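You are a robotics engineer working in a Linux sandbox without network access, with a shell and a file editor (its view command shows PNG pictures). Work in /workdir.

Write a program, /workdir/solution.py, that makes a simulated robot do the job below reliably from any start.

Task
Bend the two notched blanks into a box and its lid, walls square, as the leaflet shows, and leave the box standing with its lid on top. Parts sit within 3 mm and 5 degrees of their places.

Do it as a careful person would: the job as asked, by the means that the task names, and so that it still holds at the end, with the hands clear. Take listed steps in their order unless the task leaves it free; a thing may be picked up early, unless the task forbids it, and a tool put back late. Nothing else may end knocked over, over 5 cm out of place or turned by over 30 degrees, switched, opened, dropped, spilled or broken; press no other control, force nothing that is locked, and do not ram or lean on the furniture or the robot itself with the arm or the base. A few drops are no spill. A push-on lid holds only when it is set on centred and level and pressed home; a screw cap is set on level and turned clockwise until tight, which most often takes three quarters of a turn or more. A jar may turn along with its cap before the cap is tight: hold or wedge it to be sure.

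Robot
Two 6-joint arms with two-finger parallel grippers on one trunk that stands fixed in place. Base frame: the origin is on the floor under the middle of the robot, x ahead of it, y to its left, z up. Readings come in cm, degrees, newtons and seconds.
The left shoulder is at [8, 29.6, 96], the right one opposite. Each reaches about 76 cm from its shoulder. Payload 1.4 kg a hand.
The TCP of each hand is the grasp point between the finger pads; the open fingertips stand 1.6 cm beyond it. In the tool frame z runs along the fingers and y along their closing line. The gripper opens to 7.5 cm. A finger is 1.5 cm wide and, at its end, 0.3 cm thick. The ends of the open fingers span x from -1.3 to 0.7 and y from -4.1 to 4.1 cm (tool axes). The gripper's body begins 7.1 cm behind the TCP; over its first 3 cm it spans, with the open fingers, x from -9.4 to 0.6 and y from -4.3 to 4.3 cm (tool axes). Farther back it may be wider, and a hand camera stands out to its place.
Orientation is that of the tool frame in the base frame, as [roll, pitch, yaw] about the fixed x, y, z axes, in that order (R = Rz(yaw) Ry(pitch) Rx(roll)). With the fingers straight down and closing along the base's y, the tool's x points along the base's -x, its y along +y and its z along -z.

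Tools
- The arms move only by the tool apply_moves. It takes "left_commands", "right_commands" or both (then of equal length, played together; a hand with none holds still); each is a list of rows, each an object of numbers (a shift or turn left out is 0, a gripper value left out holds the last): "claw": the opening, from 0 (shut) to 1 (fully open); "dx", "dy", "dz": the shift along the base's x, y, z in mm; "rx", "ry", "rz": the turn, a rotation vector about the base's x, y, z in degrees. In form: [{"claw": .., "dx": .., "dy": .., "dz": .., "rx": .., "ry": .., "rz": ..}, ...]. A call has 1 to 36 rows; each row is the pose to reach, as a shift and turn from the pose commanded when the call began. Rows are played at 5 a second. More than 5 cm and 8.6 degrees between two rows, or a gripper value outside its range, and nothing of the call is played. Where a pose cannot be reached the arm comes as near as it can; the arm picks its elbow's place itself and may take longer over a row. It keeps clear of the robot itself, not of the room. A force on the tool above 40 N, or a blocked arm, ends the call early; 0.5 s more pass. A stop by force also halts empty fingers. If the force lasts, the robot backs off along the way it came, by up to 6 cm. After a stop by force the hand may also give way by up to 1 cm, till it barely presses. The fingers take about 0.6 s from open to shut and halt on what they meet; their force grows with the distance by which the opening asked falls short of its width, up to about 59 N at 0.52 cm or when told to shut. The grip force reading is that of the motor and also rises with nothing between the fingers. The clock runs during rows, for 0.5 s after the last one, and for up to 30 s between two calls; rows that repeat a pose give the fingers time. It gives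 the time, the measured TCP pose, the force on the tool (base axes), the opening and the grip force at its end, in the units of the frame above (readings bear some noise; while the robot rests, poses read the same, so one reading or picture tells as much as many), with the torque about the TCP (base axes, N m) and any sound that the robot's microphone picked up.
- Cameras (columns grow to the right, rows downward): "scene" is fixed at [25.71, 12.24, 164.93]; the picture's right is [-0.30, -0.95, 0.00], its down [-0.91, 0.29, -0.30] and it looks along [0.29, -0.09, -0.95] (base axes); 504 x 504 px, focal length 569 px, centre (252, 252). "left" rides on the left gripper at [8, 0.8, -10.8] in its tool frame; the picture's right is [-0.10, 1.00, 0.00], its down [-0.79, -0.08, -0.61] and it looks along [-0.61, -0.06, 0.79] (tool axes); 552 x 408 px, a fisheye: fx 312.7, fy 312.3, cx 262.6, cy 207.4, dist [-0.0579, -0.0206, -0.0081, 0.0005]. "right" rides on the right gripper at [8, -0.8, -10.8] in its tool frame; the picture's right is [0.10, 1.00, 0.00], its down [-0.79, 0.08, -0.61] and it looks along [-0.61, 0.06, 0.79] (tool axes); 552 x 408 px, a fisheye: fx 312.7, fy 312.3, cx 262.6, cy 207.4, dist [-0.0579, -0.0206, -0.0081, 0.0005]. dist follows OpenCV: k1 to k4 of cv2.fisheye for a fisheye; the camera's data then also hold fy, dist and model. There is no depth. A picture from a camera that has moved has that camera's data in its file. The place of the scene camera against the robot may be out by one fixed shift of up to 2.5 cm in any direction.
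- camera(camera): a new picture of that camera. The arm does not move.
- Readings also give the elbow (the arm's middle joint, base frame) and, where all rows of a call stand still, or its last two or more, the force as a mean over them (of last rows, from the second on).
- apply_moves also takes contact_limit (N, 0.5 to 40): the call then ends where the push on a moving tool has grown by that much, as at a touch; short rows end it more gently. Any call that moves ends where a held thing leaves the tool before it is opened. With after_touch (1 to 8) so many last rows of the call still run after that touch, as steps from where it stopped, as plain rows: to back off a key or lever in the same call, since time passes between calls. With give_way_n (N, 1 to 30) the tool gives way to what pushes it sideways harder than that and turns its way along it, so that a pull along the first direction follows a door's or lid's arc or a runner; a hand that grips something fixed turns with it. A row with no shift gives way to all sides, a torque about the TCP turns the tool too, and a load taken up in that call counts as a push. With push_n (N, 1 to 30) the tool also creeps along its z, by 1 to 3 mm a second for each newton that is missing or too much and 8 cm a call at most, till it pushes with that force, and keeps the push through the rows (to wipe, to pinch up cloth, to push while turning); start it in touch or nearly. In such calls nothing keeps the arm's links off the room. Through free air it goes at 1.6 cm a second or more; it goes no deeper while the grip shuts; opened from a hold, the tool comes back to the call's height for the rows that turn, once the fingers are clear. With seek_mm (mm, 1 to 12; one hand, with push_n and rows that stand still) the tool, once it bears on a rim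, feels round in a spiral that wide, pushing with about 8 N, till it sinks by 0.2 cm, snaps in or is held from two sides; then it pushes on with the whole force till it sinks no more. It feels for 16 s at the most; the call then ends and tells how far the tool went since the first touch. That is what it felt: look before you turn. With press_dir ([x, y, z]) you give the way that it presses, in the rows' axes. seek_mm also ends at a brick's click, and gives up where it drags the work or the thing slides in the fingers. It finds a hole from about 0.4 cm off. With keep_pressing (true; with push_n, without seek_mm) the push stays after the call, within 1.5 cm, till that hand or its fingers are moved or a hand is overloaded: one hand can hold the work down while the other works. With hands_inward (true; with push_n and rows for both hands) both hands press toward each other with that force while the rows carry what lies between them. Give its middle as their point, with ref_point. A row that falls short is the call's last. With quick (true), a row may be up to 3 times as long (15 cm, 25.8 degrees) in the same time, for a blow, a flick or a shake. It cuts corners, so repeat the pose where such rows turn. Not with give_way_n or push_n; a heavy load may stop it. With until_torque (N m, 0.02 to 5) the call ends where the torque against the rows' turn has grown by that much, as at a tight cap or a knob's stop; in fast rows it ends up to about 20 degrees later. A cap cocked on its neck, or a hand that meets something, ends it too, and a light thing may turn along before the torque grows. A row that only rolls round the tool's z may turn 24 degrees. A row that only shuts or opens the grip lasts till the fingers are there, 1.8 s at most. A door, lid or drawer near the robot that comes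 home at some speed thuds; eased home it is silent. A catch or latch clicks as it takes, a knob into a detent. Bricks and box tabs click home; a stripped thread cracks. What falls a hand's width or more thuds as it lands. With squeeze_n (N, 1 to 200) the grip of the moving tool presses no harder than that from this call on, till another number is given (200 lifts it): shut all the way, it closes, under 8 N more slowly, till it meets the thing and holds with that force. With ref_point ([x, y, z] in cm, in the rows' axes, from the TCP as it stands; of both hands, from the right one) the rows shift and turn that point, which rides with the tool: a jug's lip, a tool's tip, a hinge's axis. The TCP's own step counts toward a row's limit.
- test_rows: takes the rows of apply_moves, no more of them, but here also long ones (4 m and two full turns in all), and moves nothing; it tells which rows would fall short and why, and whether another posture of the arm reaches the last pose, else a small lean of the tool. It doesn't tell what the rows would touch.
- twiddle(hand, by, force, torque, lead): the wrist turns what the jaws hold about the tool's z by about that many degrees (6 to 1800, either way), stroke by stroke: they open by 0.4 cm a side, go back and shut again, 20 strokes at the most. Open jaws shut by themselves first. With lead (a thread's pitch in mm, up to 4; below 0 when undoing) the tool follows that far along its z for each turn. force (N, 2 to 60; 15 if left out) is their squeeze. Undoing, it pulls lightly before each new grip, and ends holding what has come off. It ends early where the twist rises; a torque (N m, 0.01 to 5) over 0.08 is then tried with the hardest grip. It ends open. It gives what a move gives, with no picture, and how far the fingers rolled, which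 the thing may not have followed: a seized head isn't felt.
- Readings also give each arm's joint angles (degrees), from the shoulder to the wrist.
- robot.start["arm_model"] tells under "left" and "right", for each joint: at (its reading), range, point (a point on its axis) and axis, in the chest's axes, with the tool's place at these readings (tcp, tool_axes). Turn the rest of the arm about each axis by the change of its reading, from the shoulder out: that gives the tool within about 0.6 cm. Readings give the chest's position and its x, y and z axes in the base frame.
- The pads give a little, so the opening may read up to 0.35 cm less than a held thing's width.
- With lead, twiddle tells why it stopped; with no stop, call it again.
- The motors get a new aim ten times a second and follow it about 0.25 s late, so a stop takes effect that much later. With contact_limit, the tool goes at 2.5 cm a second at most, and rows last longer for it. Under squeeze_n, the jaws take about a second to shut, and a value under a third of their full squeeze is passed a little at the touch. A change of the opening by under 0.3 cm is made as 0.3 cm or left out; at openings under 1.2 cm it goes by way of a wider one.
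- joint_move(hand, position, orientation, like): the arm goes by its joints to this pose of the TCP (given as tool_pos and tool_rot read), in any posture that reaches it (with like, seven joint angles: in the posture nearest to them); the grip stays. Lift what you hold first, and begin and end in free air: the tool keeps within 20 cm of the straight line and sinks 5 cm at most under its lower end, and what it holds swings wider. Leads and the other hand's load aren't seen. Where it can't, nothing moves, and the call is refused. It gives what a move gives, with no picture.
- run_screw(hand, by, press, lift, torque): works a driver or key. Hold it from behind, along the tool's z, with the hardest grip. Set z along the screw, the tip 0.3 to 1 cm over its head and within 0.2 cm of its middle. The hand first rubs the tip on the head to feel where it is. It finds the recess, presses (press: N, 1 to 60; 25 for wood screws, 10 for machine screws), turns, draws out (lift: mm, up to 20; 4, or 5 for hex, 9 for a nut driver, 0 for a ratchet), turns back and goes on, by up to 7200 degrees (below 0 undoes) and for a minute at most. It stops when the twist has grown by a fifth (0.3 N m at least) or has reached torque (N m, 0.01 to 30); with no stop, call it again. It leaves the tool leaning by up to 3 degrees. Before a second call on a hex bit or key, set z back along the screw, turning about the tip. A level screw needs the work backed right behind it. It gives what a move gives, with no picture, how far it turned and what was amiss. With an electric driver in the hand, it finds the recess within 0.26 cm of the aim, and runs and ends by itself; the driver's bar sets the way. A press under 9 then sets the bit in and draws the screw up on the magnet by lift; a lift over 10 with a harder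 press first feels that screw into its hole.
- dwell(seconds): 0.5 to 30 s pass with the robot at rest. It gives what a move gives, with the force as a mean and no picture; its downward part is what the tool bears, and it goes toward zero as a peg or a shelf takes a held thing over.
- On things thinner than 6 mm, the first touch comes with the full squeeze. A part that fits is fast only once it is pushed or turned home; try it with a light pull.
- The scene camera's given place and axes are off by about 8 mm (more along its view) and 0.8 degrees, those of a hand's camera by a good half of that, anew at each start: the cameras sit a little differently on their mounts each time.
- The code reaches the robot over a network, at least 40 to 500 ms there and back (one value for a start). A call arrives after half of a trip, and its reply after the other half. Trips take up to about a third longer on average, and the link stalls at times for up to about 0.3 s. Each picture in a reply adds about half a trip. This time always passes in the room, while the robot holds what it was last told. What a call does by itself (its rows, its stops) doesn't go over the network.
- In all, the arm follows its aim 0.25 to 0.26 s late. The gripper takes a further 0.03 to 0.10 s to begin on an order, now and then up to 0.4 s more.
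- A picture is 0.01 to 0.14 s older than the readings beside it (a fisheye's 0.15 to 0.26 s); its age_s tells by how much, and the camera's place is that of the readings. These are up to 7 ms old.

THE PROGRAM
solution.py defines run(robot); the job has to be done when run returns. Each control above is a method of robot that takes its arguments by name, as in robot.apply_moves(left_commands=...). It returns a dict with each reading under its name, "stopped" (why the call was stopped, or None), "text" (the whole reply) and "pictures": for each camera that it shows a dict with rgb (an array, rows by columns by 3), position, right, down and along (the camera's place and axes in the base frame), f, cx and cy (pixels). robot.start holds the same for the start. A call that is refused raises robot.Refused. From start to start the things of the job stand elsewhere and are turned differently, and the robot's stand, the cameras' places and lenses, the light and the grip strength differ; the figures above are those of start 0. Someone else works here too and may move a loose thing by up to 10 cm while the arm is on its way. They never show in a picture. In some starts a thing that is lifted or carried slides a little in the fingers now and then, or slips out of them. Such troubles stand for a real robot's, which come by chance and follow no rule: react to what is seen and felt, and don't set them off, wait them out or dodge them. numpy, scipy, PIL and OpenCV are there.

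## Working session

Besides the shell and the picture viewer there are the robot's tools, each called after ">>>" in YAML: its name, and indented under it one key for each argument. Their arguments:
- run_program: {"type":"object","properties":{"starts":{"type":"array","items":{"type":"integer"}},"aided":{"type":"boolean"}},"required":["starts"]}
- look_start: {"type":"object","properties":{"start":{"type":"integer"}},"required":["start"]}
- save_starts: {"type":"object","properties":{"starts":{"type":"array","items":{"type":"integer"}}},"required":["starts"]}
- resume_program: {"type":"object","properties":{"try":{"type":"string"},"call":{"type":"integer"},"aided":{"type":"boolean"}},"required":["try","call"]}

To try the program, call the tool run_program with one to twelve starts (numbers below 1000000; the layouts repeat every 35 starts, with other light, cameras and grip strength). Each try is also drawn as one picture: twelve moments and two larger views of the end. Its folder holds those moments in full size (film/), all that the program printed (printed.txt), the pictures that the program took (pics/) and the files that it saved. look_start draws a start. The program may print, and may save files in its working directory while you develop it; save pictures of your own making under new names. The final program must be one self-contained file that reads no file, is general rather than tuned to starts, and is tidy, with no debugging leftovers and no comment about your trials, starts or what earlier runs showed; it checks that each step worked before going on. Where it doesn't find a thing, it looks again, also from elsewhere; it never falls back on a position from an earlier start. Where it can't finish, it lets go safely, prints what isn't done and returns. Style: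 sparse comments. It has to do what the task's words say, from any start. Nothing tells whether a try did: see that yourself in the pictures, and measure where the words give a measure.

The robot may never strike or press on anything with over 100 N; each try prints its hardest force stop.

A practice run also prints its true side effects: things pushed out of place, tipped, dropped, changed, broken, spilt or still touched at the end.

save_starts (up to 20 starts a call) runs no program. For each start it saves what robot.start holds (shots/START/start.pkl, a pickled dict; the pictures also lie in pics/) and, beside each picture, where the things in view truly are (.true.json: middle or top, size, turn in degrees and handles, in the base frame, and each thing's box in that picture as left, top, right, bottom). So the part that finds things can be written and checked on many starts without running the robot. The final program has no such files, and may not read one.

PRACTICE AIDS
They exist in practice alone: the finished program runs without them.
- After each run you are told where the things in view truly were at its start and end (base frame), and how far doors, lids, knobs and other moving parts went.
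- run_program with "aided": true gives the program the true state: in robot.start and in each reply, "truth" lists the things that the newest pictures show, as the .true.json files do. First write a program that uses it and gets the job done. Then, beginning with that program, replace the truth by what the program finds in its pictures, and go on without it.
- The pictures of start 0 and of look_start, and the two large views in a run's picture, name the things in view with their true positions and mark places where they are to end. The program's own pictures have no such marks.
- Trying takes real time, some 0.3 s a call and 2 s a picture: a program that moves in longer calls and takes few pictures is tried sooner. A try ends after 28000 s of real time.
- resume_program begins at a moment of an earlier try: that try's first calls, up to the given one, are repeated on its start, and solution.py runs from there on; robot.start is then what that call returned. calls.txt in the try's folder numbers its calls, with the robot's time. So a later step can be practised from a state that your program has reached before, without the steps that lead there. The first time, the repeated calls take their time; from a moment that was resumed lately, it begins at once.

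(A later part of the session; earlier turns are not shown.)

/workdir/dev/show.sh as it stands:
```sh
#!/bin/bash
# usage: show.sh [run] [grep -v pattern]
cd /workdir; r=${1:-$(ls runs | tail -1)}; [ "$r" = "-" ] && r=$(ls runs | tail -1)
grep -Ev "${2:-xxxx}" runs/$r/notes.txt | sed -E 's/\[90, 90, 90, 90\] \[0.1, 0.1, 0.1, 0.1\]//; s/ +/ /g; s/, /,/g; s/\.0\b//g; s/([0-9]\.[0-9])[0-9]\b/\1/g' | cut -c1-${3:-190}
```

```bash
cd /workdir; cat src/a_geom.py src/b_arm.py
```

```text
"""Folds two tin blanks over their blocks, turns the box up and puts the lid on it."""
import re
from collections import namedtuple
from contextlib import suppress

import cv2
import numpy as np
from scipy.ndimage import map_coordinates
from scipy.spatial.distance import cdist
from scipy.spatial.transform import Rotation

# Lengths are in cm, angles in degrees, poses are 4 x 4 matrices. Most helpers also take stacks of them.


class Trouble(Exception):
    """A step went wrong."""


def vec(*v):
    return np.array(v, float)


def norm(v):
    return np.linalg.norm(v, axis=-1)


def unit(v):
    return v / (norm(v)[..., None] + 1e-12)


def rot(v):
    v = np.radians(np.asarray(v, float))
    K, t = np.cross(np.eye(3), unit(v)[..., None, :]), norm(v)[..., None, None]
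    return np.eye(3) + np.sin(t) * K + (1 - np.cos(t)) * K @ K


def frame(p=(0, 0, 0), R=np.eye(3)):
    p = np.asarray(p, float)
    T = np.zeros(np.broadcast_shapes(p.shape[:-1], R.shape[:-2]) + (4, 4))
    T[..., :3, :3], T[..., :3, 3], T[..., 3, 3] = R, p, 1
    return T


def shift(x=0.0, y=0.0, z=0.0):
    return frame(np.stack(np.broadcast_arrays(x, y, z), -1))


def turn(x=0.0, y=0.0, z=0.0):
    return frame(R=rot(np.stack(np.broadcast_arrays(x, y, z), -1)))


inv = np.linalg.inv


def apply(T, P):
    P = np.asarray(P, float)
    if P.ndim == 1:
        return T[..., :3, :3] @ P + T[..., :3, 3]
    return P @ np.swapaxes(T[..., :3, :3], -1, -2) + T[..., None, :3, 3]


def nudge(T, x):
    """T turned by x[:3] about its own origin and shifted by x[3:6], in the outer axes."""
    return frame(T[..., :3, 3] + x[..., 3:6], rot(x[..., :3]) @ T[..., :3, :3])


def between(A, B):
    return np.r_[Rotation.from_matrix(B[:3, :3] @ A[:3, :3].T).as_rotvec(degrees=True), B[:3, 3] - A[:3, 3]]


def line(A, B, step=1.0):
    d = between(A, B)
    n = int(max(norm(d[3:]), norm(d[:3]) / 4) / step) + 1
    return nudge(A, d * np.arange(1, n + 1)[:, None] / n)


def heading(T):
    return np.degrees(np.arctan2(T[1, 0], T[0, 0]))


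def slant(T):
    return np.degrees(np.arccos(min(abs(T[2, 2]), 1)))


def lack(value, wanted):
    """0 where the value is as large as wanted, 1 where it is 0, and steeply more below."""
    return np.maximum(1 - value / wanted, 0) ** 2 + 30 * np.maximum(-value / wanted, 0)


UP = vec(0, 0, 1)
DOWN = turn(y=180)
BOTH_WAYS = turn(z=vec(0, 180))


# ---------------------------------------------------------------- arms

STIFFNESS = vec(320, 320, 300, 13, 14, 10.4)  # of the motors, N m / rad
FLEX = 0.16  # what the links yield unread, as a share of what the motors yield
TIP_MIDDLE = vec(0.1, 0, 1.55)
ROW_KEYS = ("rx", "ry", "rz", "dx", "dy", "dz")


class Arm:
    """One arm. `aim` is the commanded pose; `offsets` and `local` take readings to true poses."""

    def __init__(self, rig, side):
        self.rig, self.side = rig, side
        self.sign = 1 if side == "left" else -1
        model = rig.robot.start["arm_model"][side]
        used = norm(np.array(model["axis"])) > 0.5
        chest = frame(rig.state["chest position"], np.array(rig.state["chest axes"], float).T)
        self.zero = np.array(model["at"], float)[used]
        self.limits = np.array(model["range"], float)[used]
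        self.points = apply(chest, np.array(model["point"])[used])
        self.axes = unit(np.array(model["axis"], float)[used] @ chest[:3, :3].T)
        self.read()
        self.first = self.aim = self.seen_at = self.reading
        straight = np.r_[self.zero[:4], 90, self.zero[5]]  # `solve` starts from a wrist in the arm's plane
        (self.first, self.points, self.axes), self.zero = self.chain(straight), straight
        self.offsets, self.local = np.zeros(6), np.zeros(6)
        self.mount = self.given_mount = None
        self.adrift = False

    def read(self):
        s = self.rig.state
        R = Rotation.from_euler("xyz", s[self.side + "_tool_rot"], degrees=True).as_matrix()
        self.reading = frame(s[self.side + "_tool_pos"], R)

    @property
    def gap(self):
        return float(self.rig.state[self.side + "_finger_gap"])

    @property
    def force(self):
        s = self.rig.state
        return np.array(s.get(self.side + "_mean force", s[self.side + "_force"]), float)

    @property
    def lead(self):
        return self.solve(self.aim)[0] - self.solve(self.reading)[0]

    @property
    def joints(self):
        return self.solve(self.reading)[0] + self.offsets - FLEX * self.lead

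    @property
    def pose(self):
        return nudge(self.chain(self.joints)[0], self.local)

    def chain(self, q):
        """The tool's pose and each joint's point and axis at these angles."""
        T, points, axes = frame(np.zeros(q.shape[:-1] + (3,))), [], []
        for i, (p, a) in enumerate(zip(self.points, self.axes)):
            points.append(apply(T, p))
            axes.append(T[..., :3, :3] @ a)
            R = rot(a * (q[..., i, None] - self.zero[i]))
            T = T @ frame(p - R @ p, R)
        return T @ self.first, np.stack(points, -2), np.stack(axes, -2)

    def solve(self, T):
        """Joint angles for a pose, and their least distance from a limit (negative: out of reach)."""
        P, A = self.points, self.axes
        ahead, M = np.cross(A[1], UP), T @ inv(self.first)
        wrist = P[5] + A[5] * ((P[4] - P[5]) @ A[5])
        w = apply(M, wrist) - P[0]
        swing = np.angle((w @ ahead + 1j * (w @ A[1])) / ((wrist - P[0]) @ ahead + 1j * ((wrist - P[0]) @ A[1])))
        back = rot(UP * -np.degrees(swing)[..., None])
        R, w = back @ M[..., :3, :3], (back @ w[..., None])[..., 0]

        def flat(v):
            return v @ ahead + 1j * (v @ UP)

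        pitch = -np.angle(flat(R @ A[5]) / flat(A[5]))
        yaw = (np.arcsin(np.clip(R @ A[5] @ A[1], -1, 1)) - np.arcsin(A[5] @ A[1])) * np.sign(np.cross(A[4], A[5]) @ A[1])
        rest = rot(A[4] * -np.degrees(yaw)[..., None]) @ rot(A[1] * -np.degrees(pitch)[..., None]) @ R @ A[4]
        roll = np.arctan2(rest @ np.cross(A[5], A[4]), rest @ A[4])
        upper, fore = flat(P[2] - P[1]), flat(P[3] - P[2])
        span = flat(w) - flat(wrist - P[3]) * np.exp(-1j * pitch) - flat(P[1] - P[0])
        cosine = (abs(span) ** 2 - abs(upper) ** 2 - abs(fore) ** 2) / (2 * abs(upper) * abs(fore))
        bend = np.arccos(np.clip(cosine, -1, 1))
        elbow = bend + np.angle(fore / upper)
        lift = -np.angle(span / (upper + fore * np.exp(-1j * elbow)))
        q = self.zero + np.degrees(np.stack([swing * A[0, 2], lift, elbow, pitch - lift - elbow, yaw, roll], -1))
        q = (q + 180) % 360 - 180
        room = np.minimum(q - self.limits[:, 0], self.limits[:, 1] - q).min(-1)
        return q, np.minimum(room, np.where(cosine < 1, np.degrees(bend) - 20, -20 * cosine))

    def levers(self, q, at=TIP_MIDDLE):
        """Each joint's torque per newton at this point of the tool."""
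        T, points, axes = self.chain(q)
        return np.cross(axes, apply(T, at)[..., None, :] - points) / 100

    def yielding(self, q, force, at=TIP_MIDDLE):
        """How far each joint's aim has to lead for the tool to push with this force."""
        return np.degrees((self.levers(q, at) * force[..., None, :]).sum(-1) / STIFFNESS) * (1 + FLEX)

    def stiffness(self, q):
        """The fingertips' stiffness matrix in N / cm."""
        levers = self.levers(q)
        return inv(100 * (1 + FLEX) * (np.swapaxes(levers, -1, -2) / STIFFNESS) @ levers + 1e-6 * np.eye(3))

    def aims(self, T, force=0 * UP, at=TIP_MIDDLE):
        """The poses to command for these true poses."""
        q = self.solve(nudge(T, -self.local))[0]
        return self.chain(q - self.offsets + self.yielding(q, force, at))[0]

    def reachable(self, T):
        q, room = self.solve(T)
        return T if room > 2 else self.chain(np.clip(q, self.limits[:, 0] + 2, self.limits[:, 1] - 2))[0]

    def slide(self, T, step=1.0):
        """A straight move through free air."""
        return self.rig.move({self: self.aims(line(self.pose, T, step))})

    def anchor(self):
        """After a stop the commanded pose is only roughly known; a joint move sets it anew."""
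        angles = Rotation.from_matrix(self.aim[:3, :3]).as_euler("xyz", degrees=True)
        try:
            self.rig.note_reply(self.rig.robot.joint_move(hand=self.side, position=self.aim[:3, 3].tolist(), orientation=angles.tolist(),
                                                          like=list(self.rig.state[self.side + "_joint angles"])))
            self.adrift = False
        except self.rig.robot.Refused:
            self.aim = self.reading

    def settle(self, T, within=0.07, tries=3):
        """Moves on until the tool is there, as friction leaves it short of its aim."""
        for _ in range(tries):
            e = between(self.pose, T)
            if np.abs(e[3:]).max() < within and np.abs(e[:3]).max() < 8 * within:
                break
            self.rig.move({self: [nudge(self.aim, 0.8 * e)]})

    def jaws(self, gap, force=200):
        return self.rig.move({self: [self.aim]}, rows=4, gap=gap, squeeze_n=force)


class Rig:
    def __init__(self, robot):
        self.robot = robot
        self.state = dict(robot.start)
        self.left, self.right = self.arms = Arm(self, "left"), Arm(self, "right")

    def other(self, arm):
        return self.right if arm is self.left else self.left

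    def note_reply(self, reply):
        self.state = {**{key: value for key, value in self.state.items() if "mean" not in key}, **reply}
        for arm in self.arms:
            arm.read()

    def move(self, paths, step=4.5, rows=1, gap=None, **options):
        """Plays the paths (arm: aims) together; tells whether they ran to their ends."""
        plans = {}
        for arm, path in paths.items():
            plan = plans[arm] = [arm.aim]
            for T in path:
                d = between(plan[-1], arm.reachable(T))
                n = max(int(max(norm(d[:3]) / 8, norm(d[3:]) / step)) + 1, rows)
                plan += list(nudge(plan[-1], d * np.arange(1, n + 1)[:, None] / n))
        count = max(map(len, plans.values())) + 1
        for first in range(0, count, 36):
            played = {arm: [plan[min(i, len(plan) - 1)] for i in range(first, min(first + 36, count) + 1)] for arm, plan in plans.items()}
            claw = {} if gap is None else {"claw": gap / 7.5}
            commands = {arm.side + "_commands": [dict(zip(ROW_KEYS, (between(arm.aim, T) * (1, 1, 1, 10, 10, 10)).tolist()), **claw)
                                                 for T in poses[1:]] for arm, poses in played.items()}
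            reply = self.robot.apply_moves(**commands, **options)
            self.note_reply(reply)
            short = {key.split()[0]: re.search(r"row (\d+)", str(text)) for key, text in reply.items() if "hand out of reach" in key}
            row = min([int(match[1]) for match in short.values() if match], default=min(count - first, 36))
            for arm, poses in played.items():
                arm.aim, arm.adrift = poses[row], arm.adrift or bool(reply["stopped"] or short)
                if reply["stopped"]:
                    arm.aim = arm.reading
                elif arm.side in short:
                    arm.aim = min(line(poses[row], poses[row - 1], 0.1), key=lambda T: norm(between(T, arm.reading)))
            if reply["stopped"] or short:
                return False
        return True
```

```bash
cd /workdir; cat src/d_tray.py | head -130; cat dev/x7.py dev/x8.py; cat dev/brief.sh; cat tmp/q1.py
```

```text
# ---------------------------------------------------------------- the blanks

SHEET = 0.07
FAR, LEFT, NEAR, RIGHT = range(4)
LONG, ENDS = [LEFT, RIGHT], [NEAR, FAR]
OUTWARD = np.array([(1, 0, 0), (0, 1, 0), (-1, 0, 0), (0, -1, 0)], float)
HINGE = np.cross(UP, OUTWARD)


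class Tray:
    """A blank: its floor is the x-y plane of `pose`, and its four flaps fold toward -z."""

    def __init__(self, name, length, width, wall, block_height):
        self.name, self.wall, self.block_height = name, wall, block_height
        self.reach = vec(length, width, length, width) / 2
        self.span = vec(width, length, width, length) / 2
        self.angles = np.zeros(4)
        self.seat = self.holder = self.vacated = self.home = None
        self.resting = None  # the end flap that lies on the block, after the blank has shifted along it
        self.side_known, self.formed = True, False
        self.torque = 6.8 * self.span  # N cm that bend each flap, about
        self.bearable = np.minimum(2.4 * self.span * wall, 33)  # newtons; pressed harder, a fingertip digs in
        self.grip_depth = 0.4 + 0.6 * wall
        rows = []
        for i, span in enumerate(self.span):
            for u in np.arange(0.25 - span, span - 0.2, 0.25):
                rows += [(i, u, wall, 0), (i, u, 0, 2)]
            rows += [(i, s * span, r, s) for r in np.arange(0.3, wall - 0.15, 0.2) for s in (-1, 1)]
        rows = np.array(sorted(rows, key=lambda row: (row[0], row[3])))
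        self.flap, self.u, self.r = rows[:, 0].astype(int), rows[:, 1], rows[:, 2]
        self.kind = rows[:, 3].astype(int)
        self.edge = 4 * self.flap + self.kind + 1

    @property
    def pose(self):
        return self.seat if self.holder is None else self.holder.pose @ self.seat

    @pose.setter
    def pose(self, T):
        self.seat = T if self.holder is None else inv(self.holder.pose) @ T

    @property
    def folded(self):
        return self.angles.min() > 80

    @property
    def crosswise(self):
        return abs(abs(heading(self.pose)) - 90) < 33

    @property
    def rim_up(self):
        """In a hand: whether its rim would be up with the fingers pointing down."""
        return self.seat[2, 2] < 0 if self.holder is None else self.seat[2, 2] > 0

    @property
    def on_side(self):
        return slant(self.pose) > 60

    @property
    def block(self):
        """The pose of the top of its forming block."""
        return self.pose if self.vacated is None else self.vacated

    def face(self, rim):
        """The frame of its floor or of its rim, with z pointing away from the tray."""
        return shift(z=-self.wall) @ turn(x=180) if rim else np.eye(4)

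    def axes(self, angles):
        """Each flap's direction from its hinge, and its outer normal."""
        c, s = np.cos(np.radians(angles))[:, None], np.sin(np.radians(angles))[:, None]
        return c * OUTWARD - s * UP, s * OUTWARD + c * UP

    def points(self, angles):
        i = self.flap
        return self.reach[i, None] * OUTWARD[i] + self.u[:, None] * HINGE[i] + self.r[:, None] * self.axes(angles)[0][i]

    def plates(self, angles):
        """Middle and half sides of the floor and the flaps."""
        way = self.axes(angles)[0] * self.wall / 2
        return [(0 * UP, self.reach[0] * OUTWARD[0], self.reach[1] * OUTWARD[1])] + [
            (self.reach[i] * OUTWARD[i] + way[i], way[i], self.span[i] * HINGE[i]) for i in range(4)]

    def hull(self):
        """Points all over the folded tray, in its own frame."""
        return cuboid((-self.reach[0], self.reach[0]), (-self.reach[1], self.reach[1]), (-self.wall, 0))

    def block_plates(self):
        x, y, z = (self.reach[0] - 0.1) * OUTWARD[0], (self.reach[1] - 0.1) * OUTWARD[1], UP * (self.block_height / 2 - 0.05)
        middle = -UP * (self.block_height / 2 + 0.05)
        return [(middle + s * n, a, b) for n, a, b in ((x, y, z), (y, x, z), (z, x, y)) for s in (-1, 1)]


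def placed(T, plates):
    return [(apply(T, c), T[:3, :3] @ a, T[:3, :3] @ b) for c, a, b in plates]


def blocked(Q, plates, slack):
    """Which of these points, in camera axes, lie behind one of the plates."""
    hit, distance = np.zeros(len(Q), bool), np.linalg.norm(Q, axis=1)
    for c, a, b in plates:
        n = unit(np.cross(a, b))
        t = (c @ n) / (Q @ n + 1e-9)
        X = t[:, None] * Q - c
        hit |= ((t > 0) & ((1 - t) * distance > 0.35) & (np.abs(X @ unit(a)) < np.linalg.norm(a) + slack)
                & (np.abs(X @ unit(b)) < np.linalg.norm(b) + slack))
    return hit


def visible_edges(view, tray, T, angles, others):
    """The tray's edge samples that the view shows: index, thickness offset, pixel, outward normal."""
    X = inv(view.pose) @ T
    i, kind = tray.flap, tray.kind
    way, face = (v[i] for v in tray.axes(angles))
    fold, side = (kind == 2)[:, None], (np.abs(kind) == 1)[:, None]
    Q = apply(X, tray.points(angles))
    sight = unit(-Q) @ X[:3, :3]
    along = np.where(side, way, HINGE[i])
    outward = np.where(fold, unit(face + UP), np.where(side, kind[:, None] * HINGE[i], way))
    across = np.cross(along, sight)
    across *= np.sign((across * outward).sum(1))[:, None]
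    extra = SHEET / 2 * np.where(fold, face + UP, face * np.sign((face * across).sum(1))[:, None])
    Q = Q + extra @ X[:3, :3].T
    u, n = view.normals(Q, along @ X[:3, :3].T)
    n *= np.sign(((view.pixels(Q + 0.01 * across @ X[:3, :3].T) - u) * n).sum(1))[:, None]
    seen = view.shows(u, norm(Q)) & (np.abs((along * sight).sum(1)) < 0.93)
    seen &= ~side[:, 0] | (not tray.folded) | (angles[i] < 80) | (np.maximum((sight * face).sum(1), (sight * outward).sum(1)) > 0.05)
    seen &= (kind != 2) | ((angles[i] > 25) & (np.maximum(sight[:, 2], (sight * face).sum(1)) > 0.05))
    seen &= ~blocked(Q, placed(X, tray.plates(angles)), -0.02) & ~blocked(Q, placed(inv(view.pose), others), 0.1)
Tray.resting=None
def run(robot):
    job,args=restore(robot)
    job.form(job.lid)
def run(robot):
    job,(pushes,angles,slipped)=restore(robot); tray=list(pushes.values())[0].tray; rig=job.rig; a=job.left; p=pushes[a]; b=job.right
    rig.move({k:[k.aims(k.pose)] for k in pushes},rows=4)
    P=a.pose; Q=b.pose
    way,along,off=p.axes(90)@tray.pose[:3,:3].T
    def lag(a,off): return float((apply(a.aim,TIP_MIDDLE)-apply(a.reading,TIP_MIDDLE))@off)
    def go(name,T,**k):
        rig.move({a:[a.aims(T)]},rows=4,**k); note(name,a.force.round(),'lag',lag(a,off),(p.axes(90)@apply(inv(tray.pose)@a.pose,p.tip)).round(1),told(tray)[:70])
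    rig.move({b:[b.aims(frame(-1.2*off)@Q)]},rows=4); note('free lag',lag(b,-off))
    go('  pull',frame(1.2*off)@P); go('  back',P)
    s=np.sign(along@P[:3,0])
    for d in (1.5,3,4.5):
        go('side',frame(s*d*along+0.1*off)@P)
    go('  pull',frame(s*d*along+1.2*off)@P)
    go('  up',frame(s*d*along+2*off+2*UP)@P)
    print('\n'.join(NOTES))
#!/bin/bash
# usage: brief.sh RUN...: the main events
cd /workdir; for r in "$@"; do echo "== $r"; grep -E "STOPPED|TROUBLE|travel|!!|bent|formed|recentred|squeezed|askew|felt|Traceback|Error|fallen|choose|lid on" runs/$r/notes.txt | sed -E 's/ +/ /g; s/, /,/g; s/\.0\b//g; s/([0-9]\.[0-9])[0-9]\b/\1/g' | cut -c1-${W:-115}; done
import sys,re
exec(open('/workdir/tmp/v1.py').read().split("if __name__")[0])
run=sys.argv[1]; L=load(run); c=int(sys.argv[2]); side=sys.argv[4] if len(sys.argv)>4 else 'left'
job,(tray,pushes),R=at(run,c,'stroke',L)
arm=job.left if side=='left' else job.right; p=pushes[arm]
for i in range(c,int(sys.argv[3])):
    if L[i]['name']!='apply_moves': continue
    s=L[i]['state']; T=toolpose(s,side); tip=apply(inv(tray.pose)@T,p.tip)
    k=L[i]['kw'].get(side+'_commands',[{}])[-1]
    print(i,tip.round(2),np.round(tray.pose[:3,:3].T@s[side+'_force'],0),np.round([k.get(a,0) for a in ROW_KEYS],1),np.round(s[side+'_joint angles'],1))
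```

```bash
cd /workdir; dev/show.sh 053_start12 'xxxx' 210 | head -70
```

```text
[0] plan lid [6.9 7. 2.4] 1 [-0.7,-27.8,45.3,0.1,1.7,2.2] N 27/30 m 30 3 [15.9,-27.6,2.3,0.4,1.8,2.2] N 25/29 m 30
[4] see l lid 100 169 chi 10 [-0.8,-0.6,0.1,0.1,-0.2,0.4] [0,0,0,0]
[5] see r lid 93 178 chi 3 [-0.2,-0.1,-0.5,-0,-0.1,-0.1] [0,0,0,0]
[16] see l lid 100 155 chi 3 [-0.3,-0.1,-0.3,-0.2,-0.3,-0.1] [0,1,0,0]
[17] see r lid 100 148 chi 2 [0.2,-0.3,0.1,0,0.3,-0] [0,0,0,1]
[17] l at -0.3 r 1.9 hold 0.4 [ 0.1 -0.1] F [ 0. -0. 20.] | [-0. 0. -0. 1.]
[17] r at 1.3 r 1.9 hold 0.4 [ 0.1 -0.1] F [-1. -1. 18.] | [0 0.1 0 0.1] [45.3 -4.3 79] -8 180 [45.2 -4.1 77.5]
[19] see l lid 92 138 chi 8 [0.2,0.6,-0.1,-0.2,0,-0.5] [0,1,0,7]
[20] see r lid 99 140 chi 3 [-0,0.5,0.2,-0.3,0,-0.3] [0,1,0,6]
[20] l at 0.3 r 1.9 hold 0.4 [ 0.1 -0.1] F [ 3. 0. 26.] | [ 0. 1. -0. 6.]
[20] r at 6.8 r 2.0 hold 0.4 [ 0.1 -0.1] F [ 0. 0. 24.] | [0 1.1 -0 5.1] [45.3 -4.3 79] -8 180 [45.2 -4.1 77.5]
[22] see l lid 95 154 chi 0 [-0.1,0,-0.2,0,-0,0] [0,12,0,10]
[23] see r lid 89 132 chi 1 [-0,0.1,-0,-0,0.1,-0.1] [0,13,0,9]
[23] l at 12.8 r 1.9 hold 0.5 [ 0.1 -0.1] F [-2. 1. 28.] | [ 0. 13. -0. 9.]
[23] r at 10.0 r 2.0 hold 0.4 [ 0.1 -0. ] F [ 1. -0. 24.] | [0 13.1 -0 8.1] [45.3 -4.2 79] -8 180 [45.2 -4.1 77.5]
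[25] see l lid 85 186 chi 1 [0.2,0,-0.6,-0,0.1,-0] [0,25,0,23]
[26] see r lid 100 90 chi 2 [0.2,-0.3,-0.5,0.1,0.2,0.1] [0,24,0,22]
[26] l at 23.7 r 1.9 hold 0.5 [ 0.1 -0.1] F [-1. 1. 27.] | [-0. 24. -0. 22.]
[26] r at 22.8 r 1.7 hold 0.4 [ 0.1 -0. ] F [-2. 1. 25.] | [0 26.7 -0 21.3] [45.3 -4.1 79] -9 180 [45.2 -4.1 77.5]
[28] see l lid 85 216 chi 11 [0.1,-1.5,-0.2,0.2,-0.1,0.6] [0,41,0,38]
[29] see r lid 91 151 chi 2 [0.4,-0.7,0.2,-0.1,0.2,0.2] [0,41,0,38]
[29] l at 44.1 r 2.2 hold 0.1 [1.3 0.6] F [ 2. -5. 12.] | [-0. 41. -0. 38.]
[29] r at 38.8 r 1.7 hold 0.5 [ 0.1 -0.1] F [-3. 1. 26.] | [0 43.3 -0 35.8] [45.2 -4.1 79.1] -8 179 [45.2 -4.1 77.5]
[30] bent False [0 43.3 -0 35.9] [45.3 -4 79] -9 180 [45.2 -4.1 77.5] [-0. 44. -0. 39.] [-0.4 -0.2] [-0. 0.]
[36] see l box 84 268 chi 2 [0.1,0.4,0.9,0.1,0.1,-0.1] [90,90,90,91]
[36] see r box 86 278 chi 5 [-0.1,0.4,-0.6,0.1,0.1,-0.1] [90,90,90,91]
[36] see r lid 99 306 chi 2 [-0.1,-0.1,0,-0,0.1,0.1] [0,57,0,37]
[36] see l lid 79 219 chi 10 [0.2,-0.4,-0,0.1,0.1,-0.2] [0,56,0,40]
[40] see l box 86 192 chi 1 [-0.1,0.2,0,-0.1,-0.1,0] [90,90,90,91]
[40] see r box 91 294 chi 4 [0.1,0.5,-0.2,-0,0.1,0] [90,90,90,90]
[40] see r lid 98 224 chi 3 [-0.3,-0.1,0.2,0,-0,0.1] [0,56,0,39]
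[40] see l lid 90 241 chi 2 [0.1,-0.1,-0.2,-0,0,-0] [0,56,0,40]
[40] plan lid [7. 6.8 3. ] 1 [1.1,-31.9,38.3,0.2,1.7,-2.2] N 27/30 m 30 3 [17.8,-30.2,9.5,0.4,1.7,-2.2] N 26/30 m 30
[45] see l lid 65 159 chi 10 [-0.5,-0.5,-0.1,0.1,-0.3,0.2] [0,55,0,38]
[46] see r lid 91 156 chi 2 [-0.1,-0.2,-0.1,0.1,-0,-0.2] [0,56,0,39]
[57] see l lid 96 205 chi 8 [-0.1,-1.4,-0.7,0.1,-0.4,-0.1] [0,41,0,36]
[58] see r lid 99 144 chi 4 [-0.2,-0.8,-1,0.2,0.2,-0.1] [0,42,0,36]
[58] l at 50.8 r 1.9 hold 0.6 [0.3 0.1] F [ 1. 3. 23.] | [-0. 42. -0. 36.]
[58] r at 34.4 r 1.6 hold 0.6 [ 0. -0.2] F [ 2. -1. 17.] | [0 43.5 -0 36] [45.5 -4.2 79] -9 180 [45.2 -4.1 77.5]
[60] see l lid 94 184 chi 5 [-0.3,-0.9,-0.2,0.3,-0.2,0.1] [0,42,0,37]
[61] see r lid 97 166 chi 1 [0.3,-0.3,-0.3,0,0.1,-0] [0,43,0,36]
[61] l at 50.8 r 0.6 hold 2.2 [-1.6 -1.3] F [-2. 0. 24.] | [-0. 43. -0. 36.]
[61] r at 34.5 r 1.6 hold 0.6 [ 0. -0.2] F [ 2. 2. 29.] | [0 44.7 -0 36.2] [45.5 -4.1 79] -9 180 [45.2 -4.1 77.5]
[62] bent False [0 44.7 -0 36.3] [45.6 -4.1 79] -10 180 [45.2 -4.1 77.5] [-0. 51. -0. 35.] [0.2 0.3] [0. 0.1]
[68] see l box 86 279 chi 2 [0.2,0.4,0.1,0,-0,-0.2] [90,90,90,91]
[68] see r box 93 299 chi 5 [-0.1,0.5,-0.6,0.1,0.1,-0.2] [90,90,90,90]
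[68] see r lid 100 299 chi 3 [-0.2,-0.2,0.1,0.4,-0.1,0.1] [0,56,0,37]
[68] see l lid 86 292 chi 8 [0.1,-0.4,0,0.1,0.1,-0.1] [0,56,0,40]
[72] see l box 79 179 chi 2 [-0,0.3,0.1,-0.2,-0,-0] [90,90,90,90]
[72] see r box 90 291 chi 3 [-0,0.4,-0.4,0.1,0,-0] [90,90,90,90]
[72] see r lid 90 205 chi 2 [-0.2,-0.1,0.2,0,-0,0.1] [0,56,0,40]
[72] see l lid 93 249 chi 2 [0.1,-0.1,-0.2,-0,0,-0] [0,56,0,40]
[72] plan lid [6.8 7.5 3.5] 1 [5.4,-28.4,45.1,0.2,1.8,2.2] N 26/29 m 30 3 [28.4,-30.9,3.4,0.3,1.6,2.2] N 28/33 m 30
[77] see l lid 63 184 chi 6 [-0.3,-0.2,-0.2,0,-0.1,0.3] [0,55,0,39]
[78] see r lid 90 183 chi 7 [-0.3,-0.2,-0.6,-0.2,-0.1,0] [0,56,0,39]
[89] see l lid 89 229 chi 7 [0.8,-1.1,0.7,-0,-0.3,0.1] [0,43,0,39]
[90] see r lid 86 163 chi 8 [1.4,-0.9,0.7,-0.1,0.1,0.1] [0,43,0,38]
[90] l at 50.7 r 2.2 hold 0.2 [0.8 0.1] F [ 6. 0. 15.] | [-0. 43. -0. 38.]
[90] r at 39.6 r 1.6 hold 0.6 [ 0.1 -0.1] F [ 1. -1. 17.] | [0 44.8 -0 36.4] [45.5 -4.3 79.1] -9 179 [45.2 -4.1 77.5]
[92] see l lid 88 226 chi 3 [0.7,-0.4,0.1,-0.1,-0.1,0] [0,43,0,43]
[93] see r lid 94 177 chi 3 [0.5,-0.2,0.3,-0.1,0.1,-0] [0,44,0,42]
[93] l at 50.7 r 2.2 hold 0.3 [0.9 0.2] F [ 9. -2. 18.] | [-0. 44. -0. 42.]
[93] r at 42.3 r 1.6 hold 0.6 [ 0.1 -0.1] F [ 1. 1. 28.] | [0 44.9 -0 39.9] [45.5 -4.2 79.1] -8 178 [45.2 -4.1 77.5]
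[95] see l lid 84 219 chi 3 [0.9,-0.2,0.5,-0.1,0.1,0] [0,43,0,48]
[96] see r lid 93 174 chi 4 [1.1,-0.4,0.1,-0,0,0.1] [0,43,0,47]
[96] l at 50.7 r 2.2 hold 0.3 [0.9 0.2] F [10. -2. 19.] | [-0. 43. -0. 47.]
[96] r at 48.1 r 1.6 hold 0.6 [ 0.1 -0.1] F [ 0. 1. 28.] | [0 45 -0 44.8] [45.4 -4.2 79.2] -8 177 [45.2 -4.1 77.5]
[98] see l lid 89 199 chi 3 [1,-0.2,0.2,-0,0.1,0] [0,43,0,62]
[99] see r lid 95 176 chi 5 [1.2,-0.4,-0.3,-0.1,-0.1,0] [0,44,0,61]
[99] l at 50.7 r 2.2 hold 0.3 [0.9 0.2] F [ 9. -4. 17.] | [-0. 44. -0. 61.]
```

```bash
cd /workdir; cat tmp/s.py | head -40; sed -n 130,290p src/d_tray.py
```

```text
import sys
exec(open('dev/tools.py').read())
L=load(sys.argv[1]); idx=[int(a) for a in sys.argv[2].split(',')]
kw=eval('dict(%s)'%(sys.argv[3] if len(sys.argv)>3 else ''))
sheet(L,idx,**kw)
    seen &= ~blocked(Q, placed(X, tray.plates(angles)), -0.02) & ~blocked(Q, placed(inv(view.pose), others), 0.1)
    return np.flatnonzero(seen), extra[seen], u[seen], n[seen]


def edge_strength(view, u, n, steps):
    """How strongly brightness and colour change at each step along the normals."""
    line = u[:, None] + n[:, None] * np.r_[steps[0] - 0.5, steps, steps[-1] + 0.5][:, None]
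    grey, warmth = sample(view.grey, line), sample(view.warmth, line)
    light = np.abs(grey[:, 2:] - grey[:, :-2]) / (grey.mean(1, keepdims=True) + 25)
    return light + np.maximum(warmth[:, 2:] - warmth[:, :-2], 0)


def misses(view, tray, T, angles, edges):
    """How the samples move along their normals as the tray's pose and angles change."""
    index, extra, u, n = edges

    def across(d):
        Q = apply(inv(view.pose) @ nudge(T, d), tray.points(angles + d[6:])[index] + extra)
        return (view.pixels(Q) * n).sum(1)

    return slopes(across, 10)[1]


def rough_fits(view, tray, spread, others):
    """Changes of pose and angles, drawn from their spread, that lay many samples on edges."""
    edges = visible_edges(view, tray, tray.pose, tray.angles, others)
    if len(edges[0]) < 25:
        return []
    J, root = misses(view, tray, tray.pose, tray.angles, edges), np.linalg.cholesky(spread)
    steps, rng, fits = np.arange(-60, 60.1, 0.5), np.random.default_rng(0), []
    strength = np.minimum(edge_strength(view, edges[2], edges[3], steps), 0.15).astype("f4")
    wide = np.sqrt(((J @ root) ** 2).sum(1).mean())
    for blur in (0.6, 0.25):
        z = 1.3 * rng.standard_normal((600, 10))
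        for shrink in (1, 0.6, 0.35, 0.2, 0.1):
            width = 2 * max(1, blur * shrink * wide)
            soft = cv2.GaussianBlur(cv2.dilate(strength, np.ones((1, 2 * int(width / 2) + 1))), (0, 1), width / 2)
            at = np.clip(np.round(z @ (J @ root).T * 2).astype(int) + 120, 0, 240)
            best = z[np.argsort((z * z).sum(1) * 0.0005 - soft[np.arange(len(J)), at].mean(1))[:15]]
            z = np.vstack([best, np.repeat(best, 39, 0) + 0.5 * shrink * rng.standard_normal((585, 10))])
        fits.append(root @ z[0])
    return fits


def swung_flaps(view, tray, x, doubt, others):
    """The change x with each doubtful flap swung to where its edges show best."""
    x, steps = x.copy(), np.arange(-1.5, 1.6, 0.5)
    for flap in np.flatnonzero(doubt > 4):
        scores = {}
        for angle in range(0, 94, 3):
            x[6 + flap] = change = angle - tray.angles[flap]
            if abs(change) < 4 * doubt[flap]:
                index, _, u, n = visible_edges(view, tray, nudge(tray.pose, x), tray.angles + x[6:], others)
                own = (tray.flap[index] == flap) & (tray.kind[index] != 2)
                strength = edge_strength(view, u[own], n[own], steps).max(1)
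                scores[change] = (np.minimum(strength / 0.05, 2) - 1).sum() - 0.5 * (change / doubt[flap]) ** 2
        x[6 + flap] = max(scores, key=scores.get, default=0)
    return x


class Fit(namedtuple("Fit", "merit change information share count")):
    """A change of pose and angles, the picture's information about it, and the share and number
    of the visible samples that found an edge."""

    def __gt__(self, other):
        return self.merit > other.merit


def fit_tray(view, tray, spread, others, x, reaches=(7, 5, 4, 3, 2, 2, 1.5)):
    """Lays the tray's edges on the picture's, beginning with the change x."""
    prior = inv(spread)
    for reach in reaches:
        pose, angles = nudge(tray.pose, x), tray.angles + x[6:]
        edges = index, _, u, n = visible_edges(view, tray, pose, angles, others)
        if len(index) < 25:
            return Fit(0.0, x, np.zeros((10, 10)), 0.0, 0)
        steps = np.arange(-reach - 0.5, reach + 0.51, 0.5)
        close = (tray.edge[index, None] == tray.edge[index]) & (np.abs(index[:, None] - index) <= 2)
        strength = close @ edge_strength(view, u, n, steps) / close.sum(1, keepdims=True)
        inner = (tray.kind[index, None] == 2) & (steps < -0.7) & (reach < 3)  # a fold shows as two edges; the outer one counts
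        off, height = peaks(np.sqrt(strength) * np.exp(-0.25 * (steps / (reach + 1)) ** 2 - 0.5 * inner), steps)
        clear = (height > 0.17) & (np.abs(off) < reach + 0.2)
        trust = clear * np.minimum(height / 0.3, 1) ** 2
        # Samples on one edge share their errors, so a long edge counts for less than its length.
        trust = trust / (0.15 + 0.08 * np.bincount(tray.edge[index], trust, 16)[tray.edge[index]])
        J, d = misses(view, tray, pose, angles, edges), np.zeros(10)
        for scale in (0.6, 0.35, 0.25, 0.25):
            w = trust / (1 + ((J @ d - off) / max(scale * reach, 0.5)) ** 2)
            information = J.T @ (J * w[:, None])
            d = np.linalg.solve(information + prior, J.T @ (w * off) - prior @ x)
        x = x + d
    found = clear & (np.abs(J @ d - off) < 0.9)
    return Fit(found.sum() * found.mean() ** 2 - 0.5 * x @ prior @ x, x, information, found.mean(), int(found.sum()))


def search(view, tray, height):
    """Likely places of the tray's top outline at this height, anywhere on the near part of the bench."""
    cell = 0.3
    X, Y = np.meshgrid(np.arange(12, 78, cell), np.arange(-52, 52, cell), indexing="ij")
    u = view.project(np.stack([X, Y, X * 0 + height], -1))
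    usable = cv2.erode(view.shows(u).astype("u1"), np.ones((5, 5), "u1"))
    light, warmth = (np.gradient(cv2.GaussianBlur(sample(m, u), (0, 0), 1.0)) for m in (np.log(view.grey + 20), view.warmth))
    outline = (tray.kind == 2) == (tray.angles[tray.flap] > 30)
    P = tray.points(tray.angles)[outline]
    normal = np.where((np.abs(tray.kind) == 1)[:, None], tray.kind[:, None] * HINGE[tray.flap], OUTWARD[tray.flap])[outline]
    best = []
    for yaw in range(-90, 90, 4):
        R, score = rot((0, 0, yaw)), 0
        for out in OUTWARD:
            a, b, _ = R @ out
            edge = (np.minimum(np.abs(a * light[0] + b * light[1]) / 0.06, 1)
                    + np.clip((a * warmth[0] + b * warmth[1]) / 0.025, -1, 1)) / 2
            kernel = np.zeros((81, 81), "f4")
            np.add.at(kernel, tuple(np.round(P[normal @ out > 0.5] @ R.T / cell).astype(int).T[:2] + 40), 1 / len(P))
            score = score + cv2.filter2D(np.where(usable, edge, 0.2).astype("f4"), -1, kernel, borderType=cv2.BORDER_CONSTANT)
        k = np.unravel_index(score.argmax(), score.shape)
        best.append((float(score[k]), shift(X[k], Y[k], height) @ turn(z=yaw)))
    poses = []
    for score, T in sorted(best, key=lambda b: -b[0]):
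        if score > 0.3 and all(np.linalg.norm(between(T, other)[3:]) > 2 for other in poses):
            poses.append(T)
    return poses[:3]


def edge_maps(view, reach):
    """For eight directions, how surely an edge of that direction passes near each pixel."""
    light, warmth = (np.stack(np.gradient(m)[::-1], -1) for m in (cv2.GaussianBlur(np.log(view.grey + 20), (0, 0), 0.8), view.warmth))
    steps = [np.abs(light @ n) / 0.03 + np.abs(warmth @ n) / 0.025 for n in turn(z=22.5 * np.arange(8))[:, :2, 1]]
    disc = cv2.getStructuringElement(cv2.MORPH_ELLIPSE, (2 * reach + 1,) * 2)
    edges = [np.clip(steps[k] - 2 * steps[k - 4] - 0.3, 0, 1).astype("f4") for k in range(8)]
    maps = np.stack([cv2.GaussianBlur(cv2.dilate(cv2.blur(edge, (3, 3)), disc), (0, 0), 0.3 + reach / 2) for edge in edges])
    return maps - 0.2 - 0.04 * reach


def rate_outlines(view, maps, tin, half, T):
    """How well the view bears out a tin cuboid with these half sides at each pose."""
    X = inv(view.pose) @ T
    eye, score = inv(X)[:, :3, 3], 0

    def read(image, Q):
        u = np.clip(np.round(view.pixels(Q)), 0, np.array(tin.shape[::-1]) - 1).astype(int)
        return image(u[..., 1], u[..., 0]) * (view.clear_to[u[..., 1], u[..., 0]] > 2 * norm(Q))

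    for a, b, c in ((0, 1, 2), (1, 2, 0), (2, 0, 1)):
        for s, t in ((1, 1), (1, -1), (-1, 1), (-1, -1)):
            seen = (s * eye[:, b] > half[b]) | (t * eye[:, c] > half[c])
            n = int(half[a]) + 1
            P = np.eye(3)[[a, b, c]].T @ np.broadcast_arrays((2 * np.arange(n) + 1) / n - 1, s, t)
            Q = apply(X, P.T * half)
            d = np.diff(view.pixels(Q[:, [0, -1]]), axis=1)
            k = np.round(np.arctan2(d[..., 1], d[..., 0]) * 8 / np.pi).astype(int) % 8
            score = score + seen * read(lambda v, u: maps[k, v, u], Q).sum(1)
    top = apply(T, np.outer(np.linspace(-0.8, 0.8, 5), (half[0], 0, 0))) + 0.6 * UP * (np.abs(T[:, 2, 1:3]) @ half[1:])[:, None, None]
    return score + 2 * read(lambda v, u: tin[v, u], apply(inv(view.pose), top)).sum(1)
```

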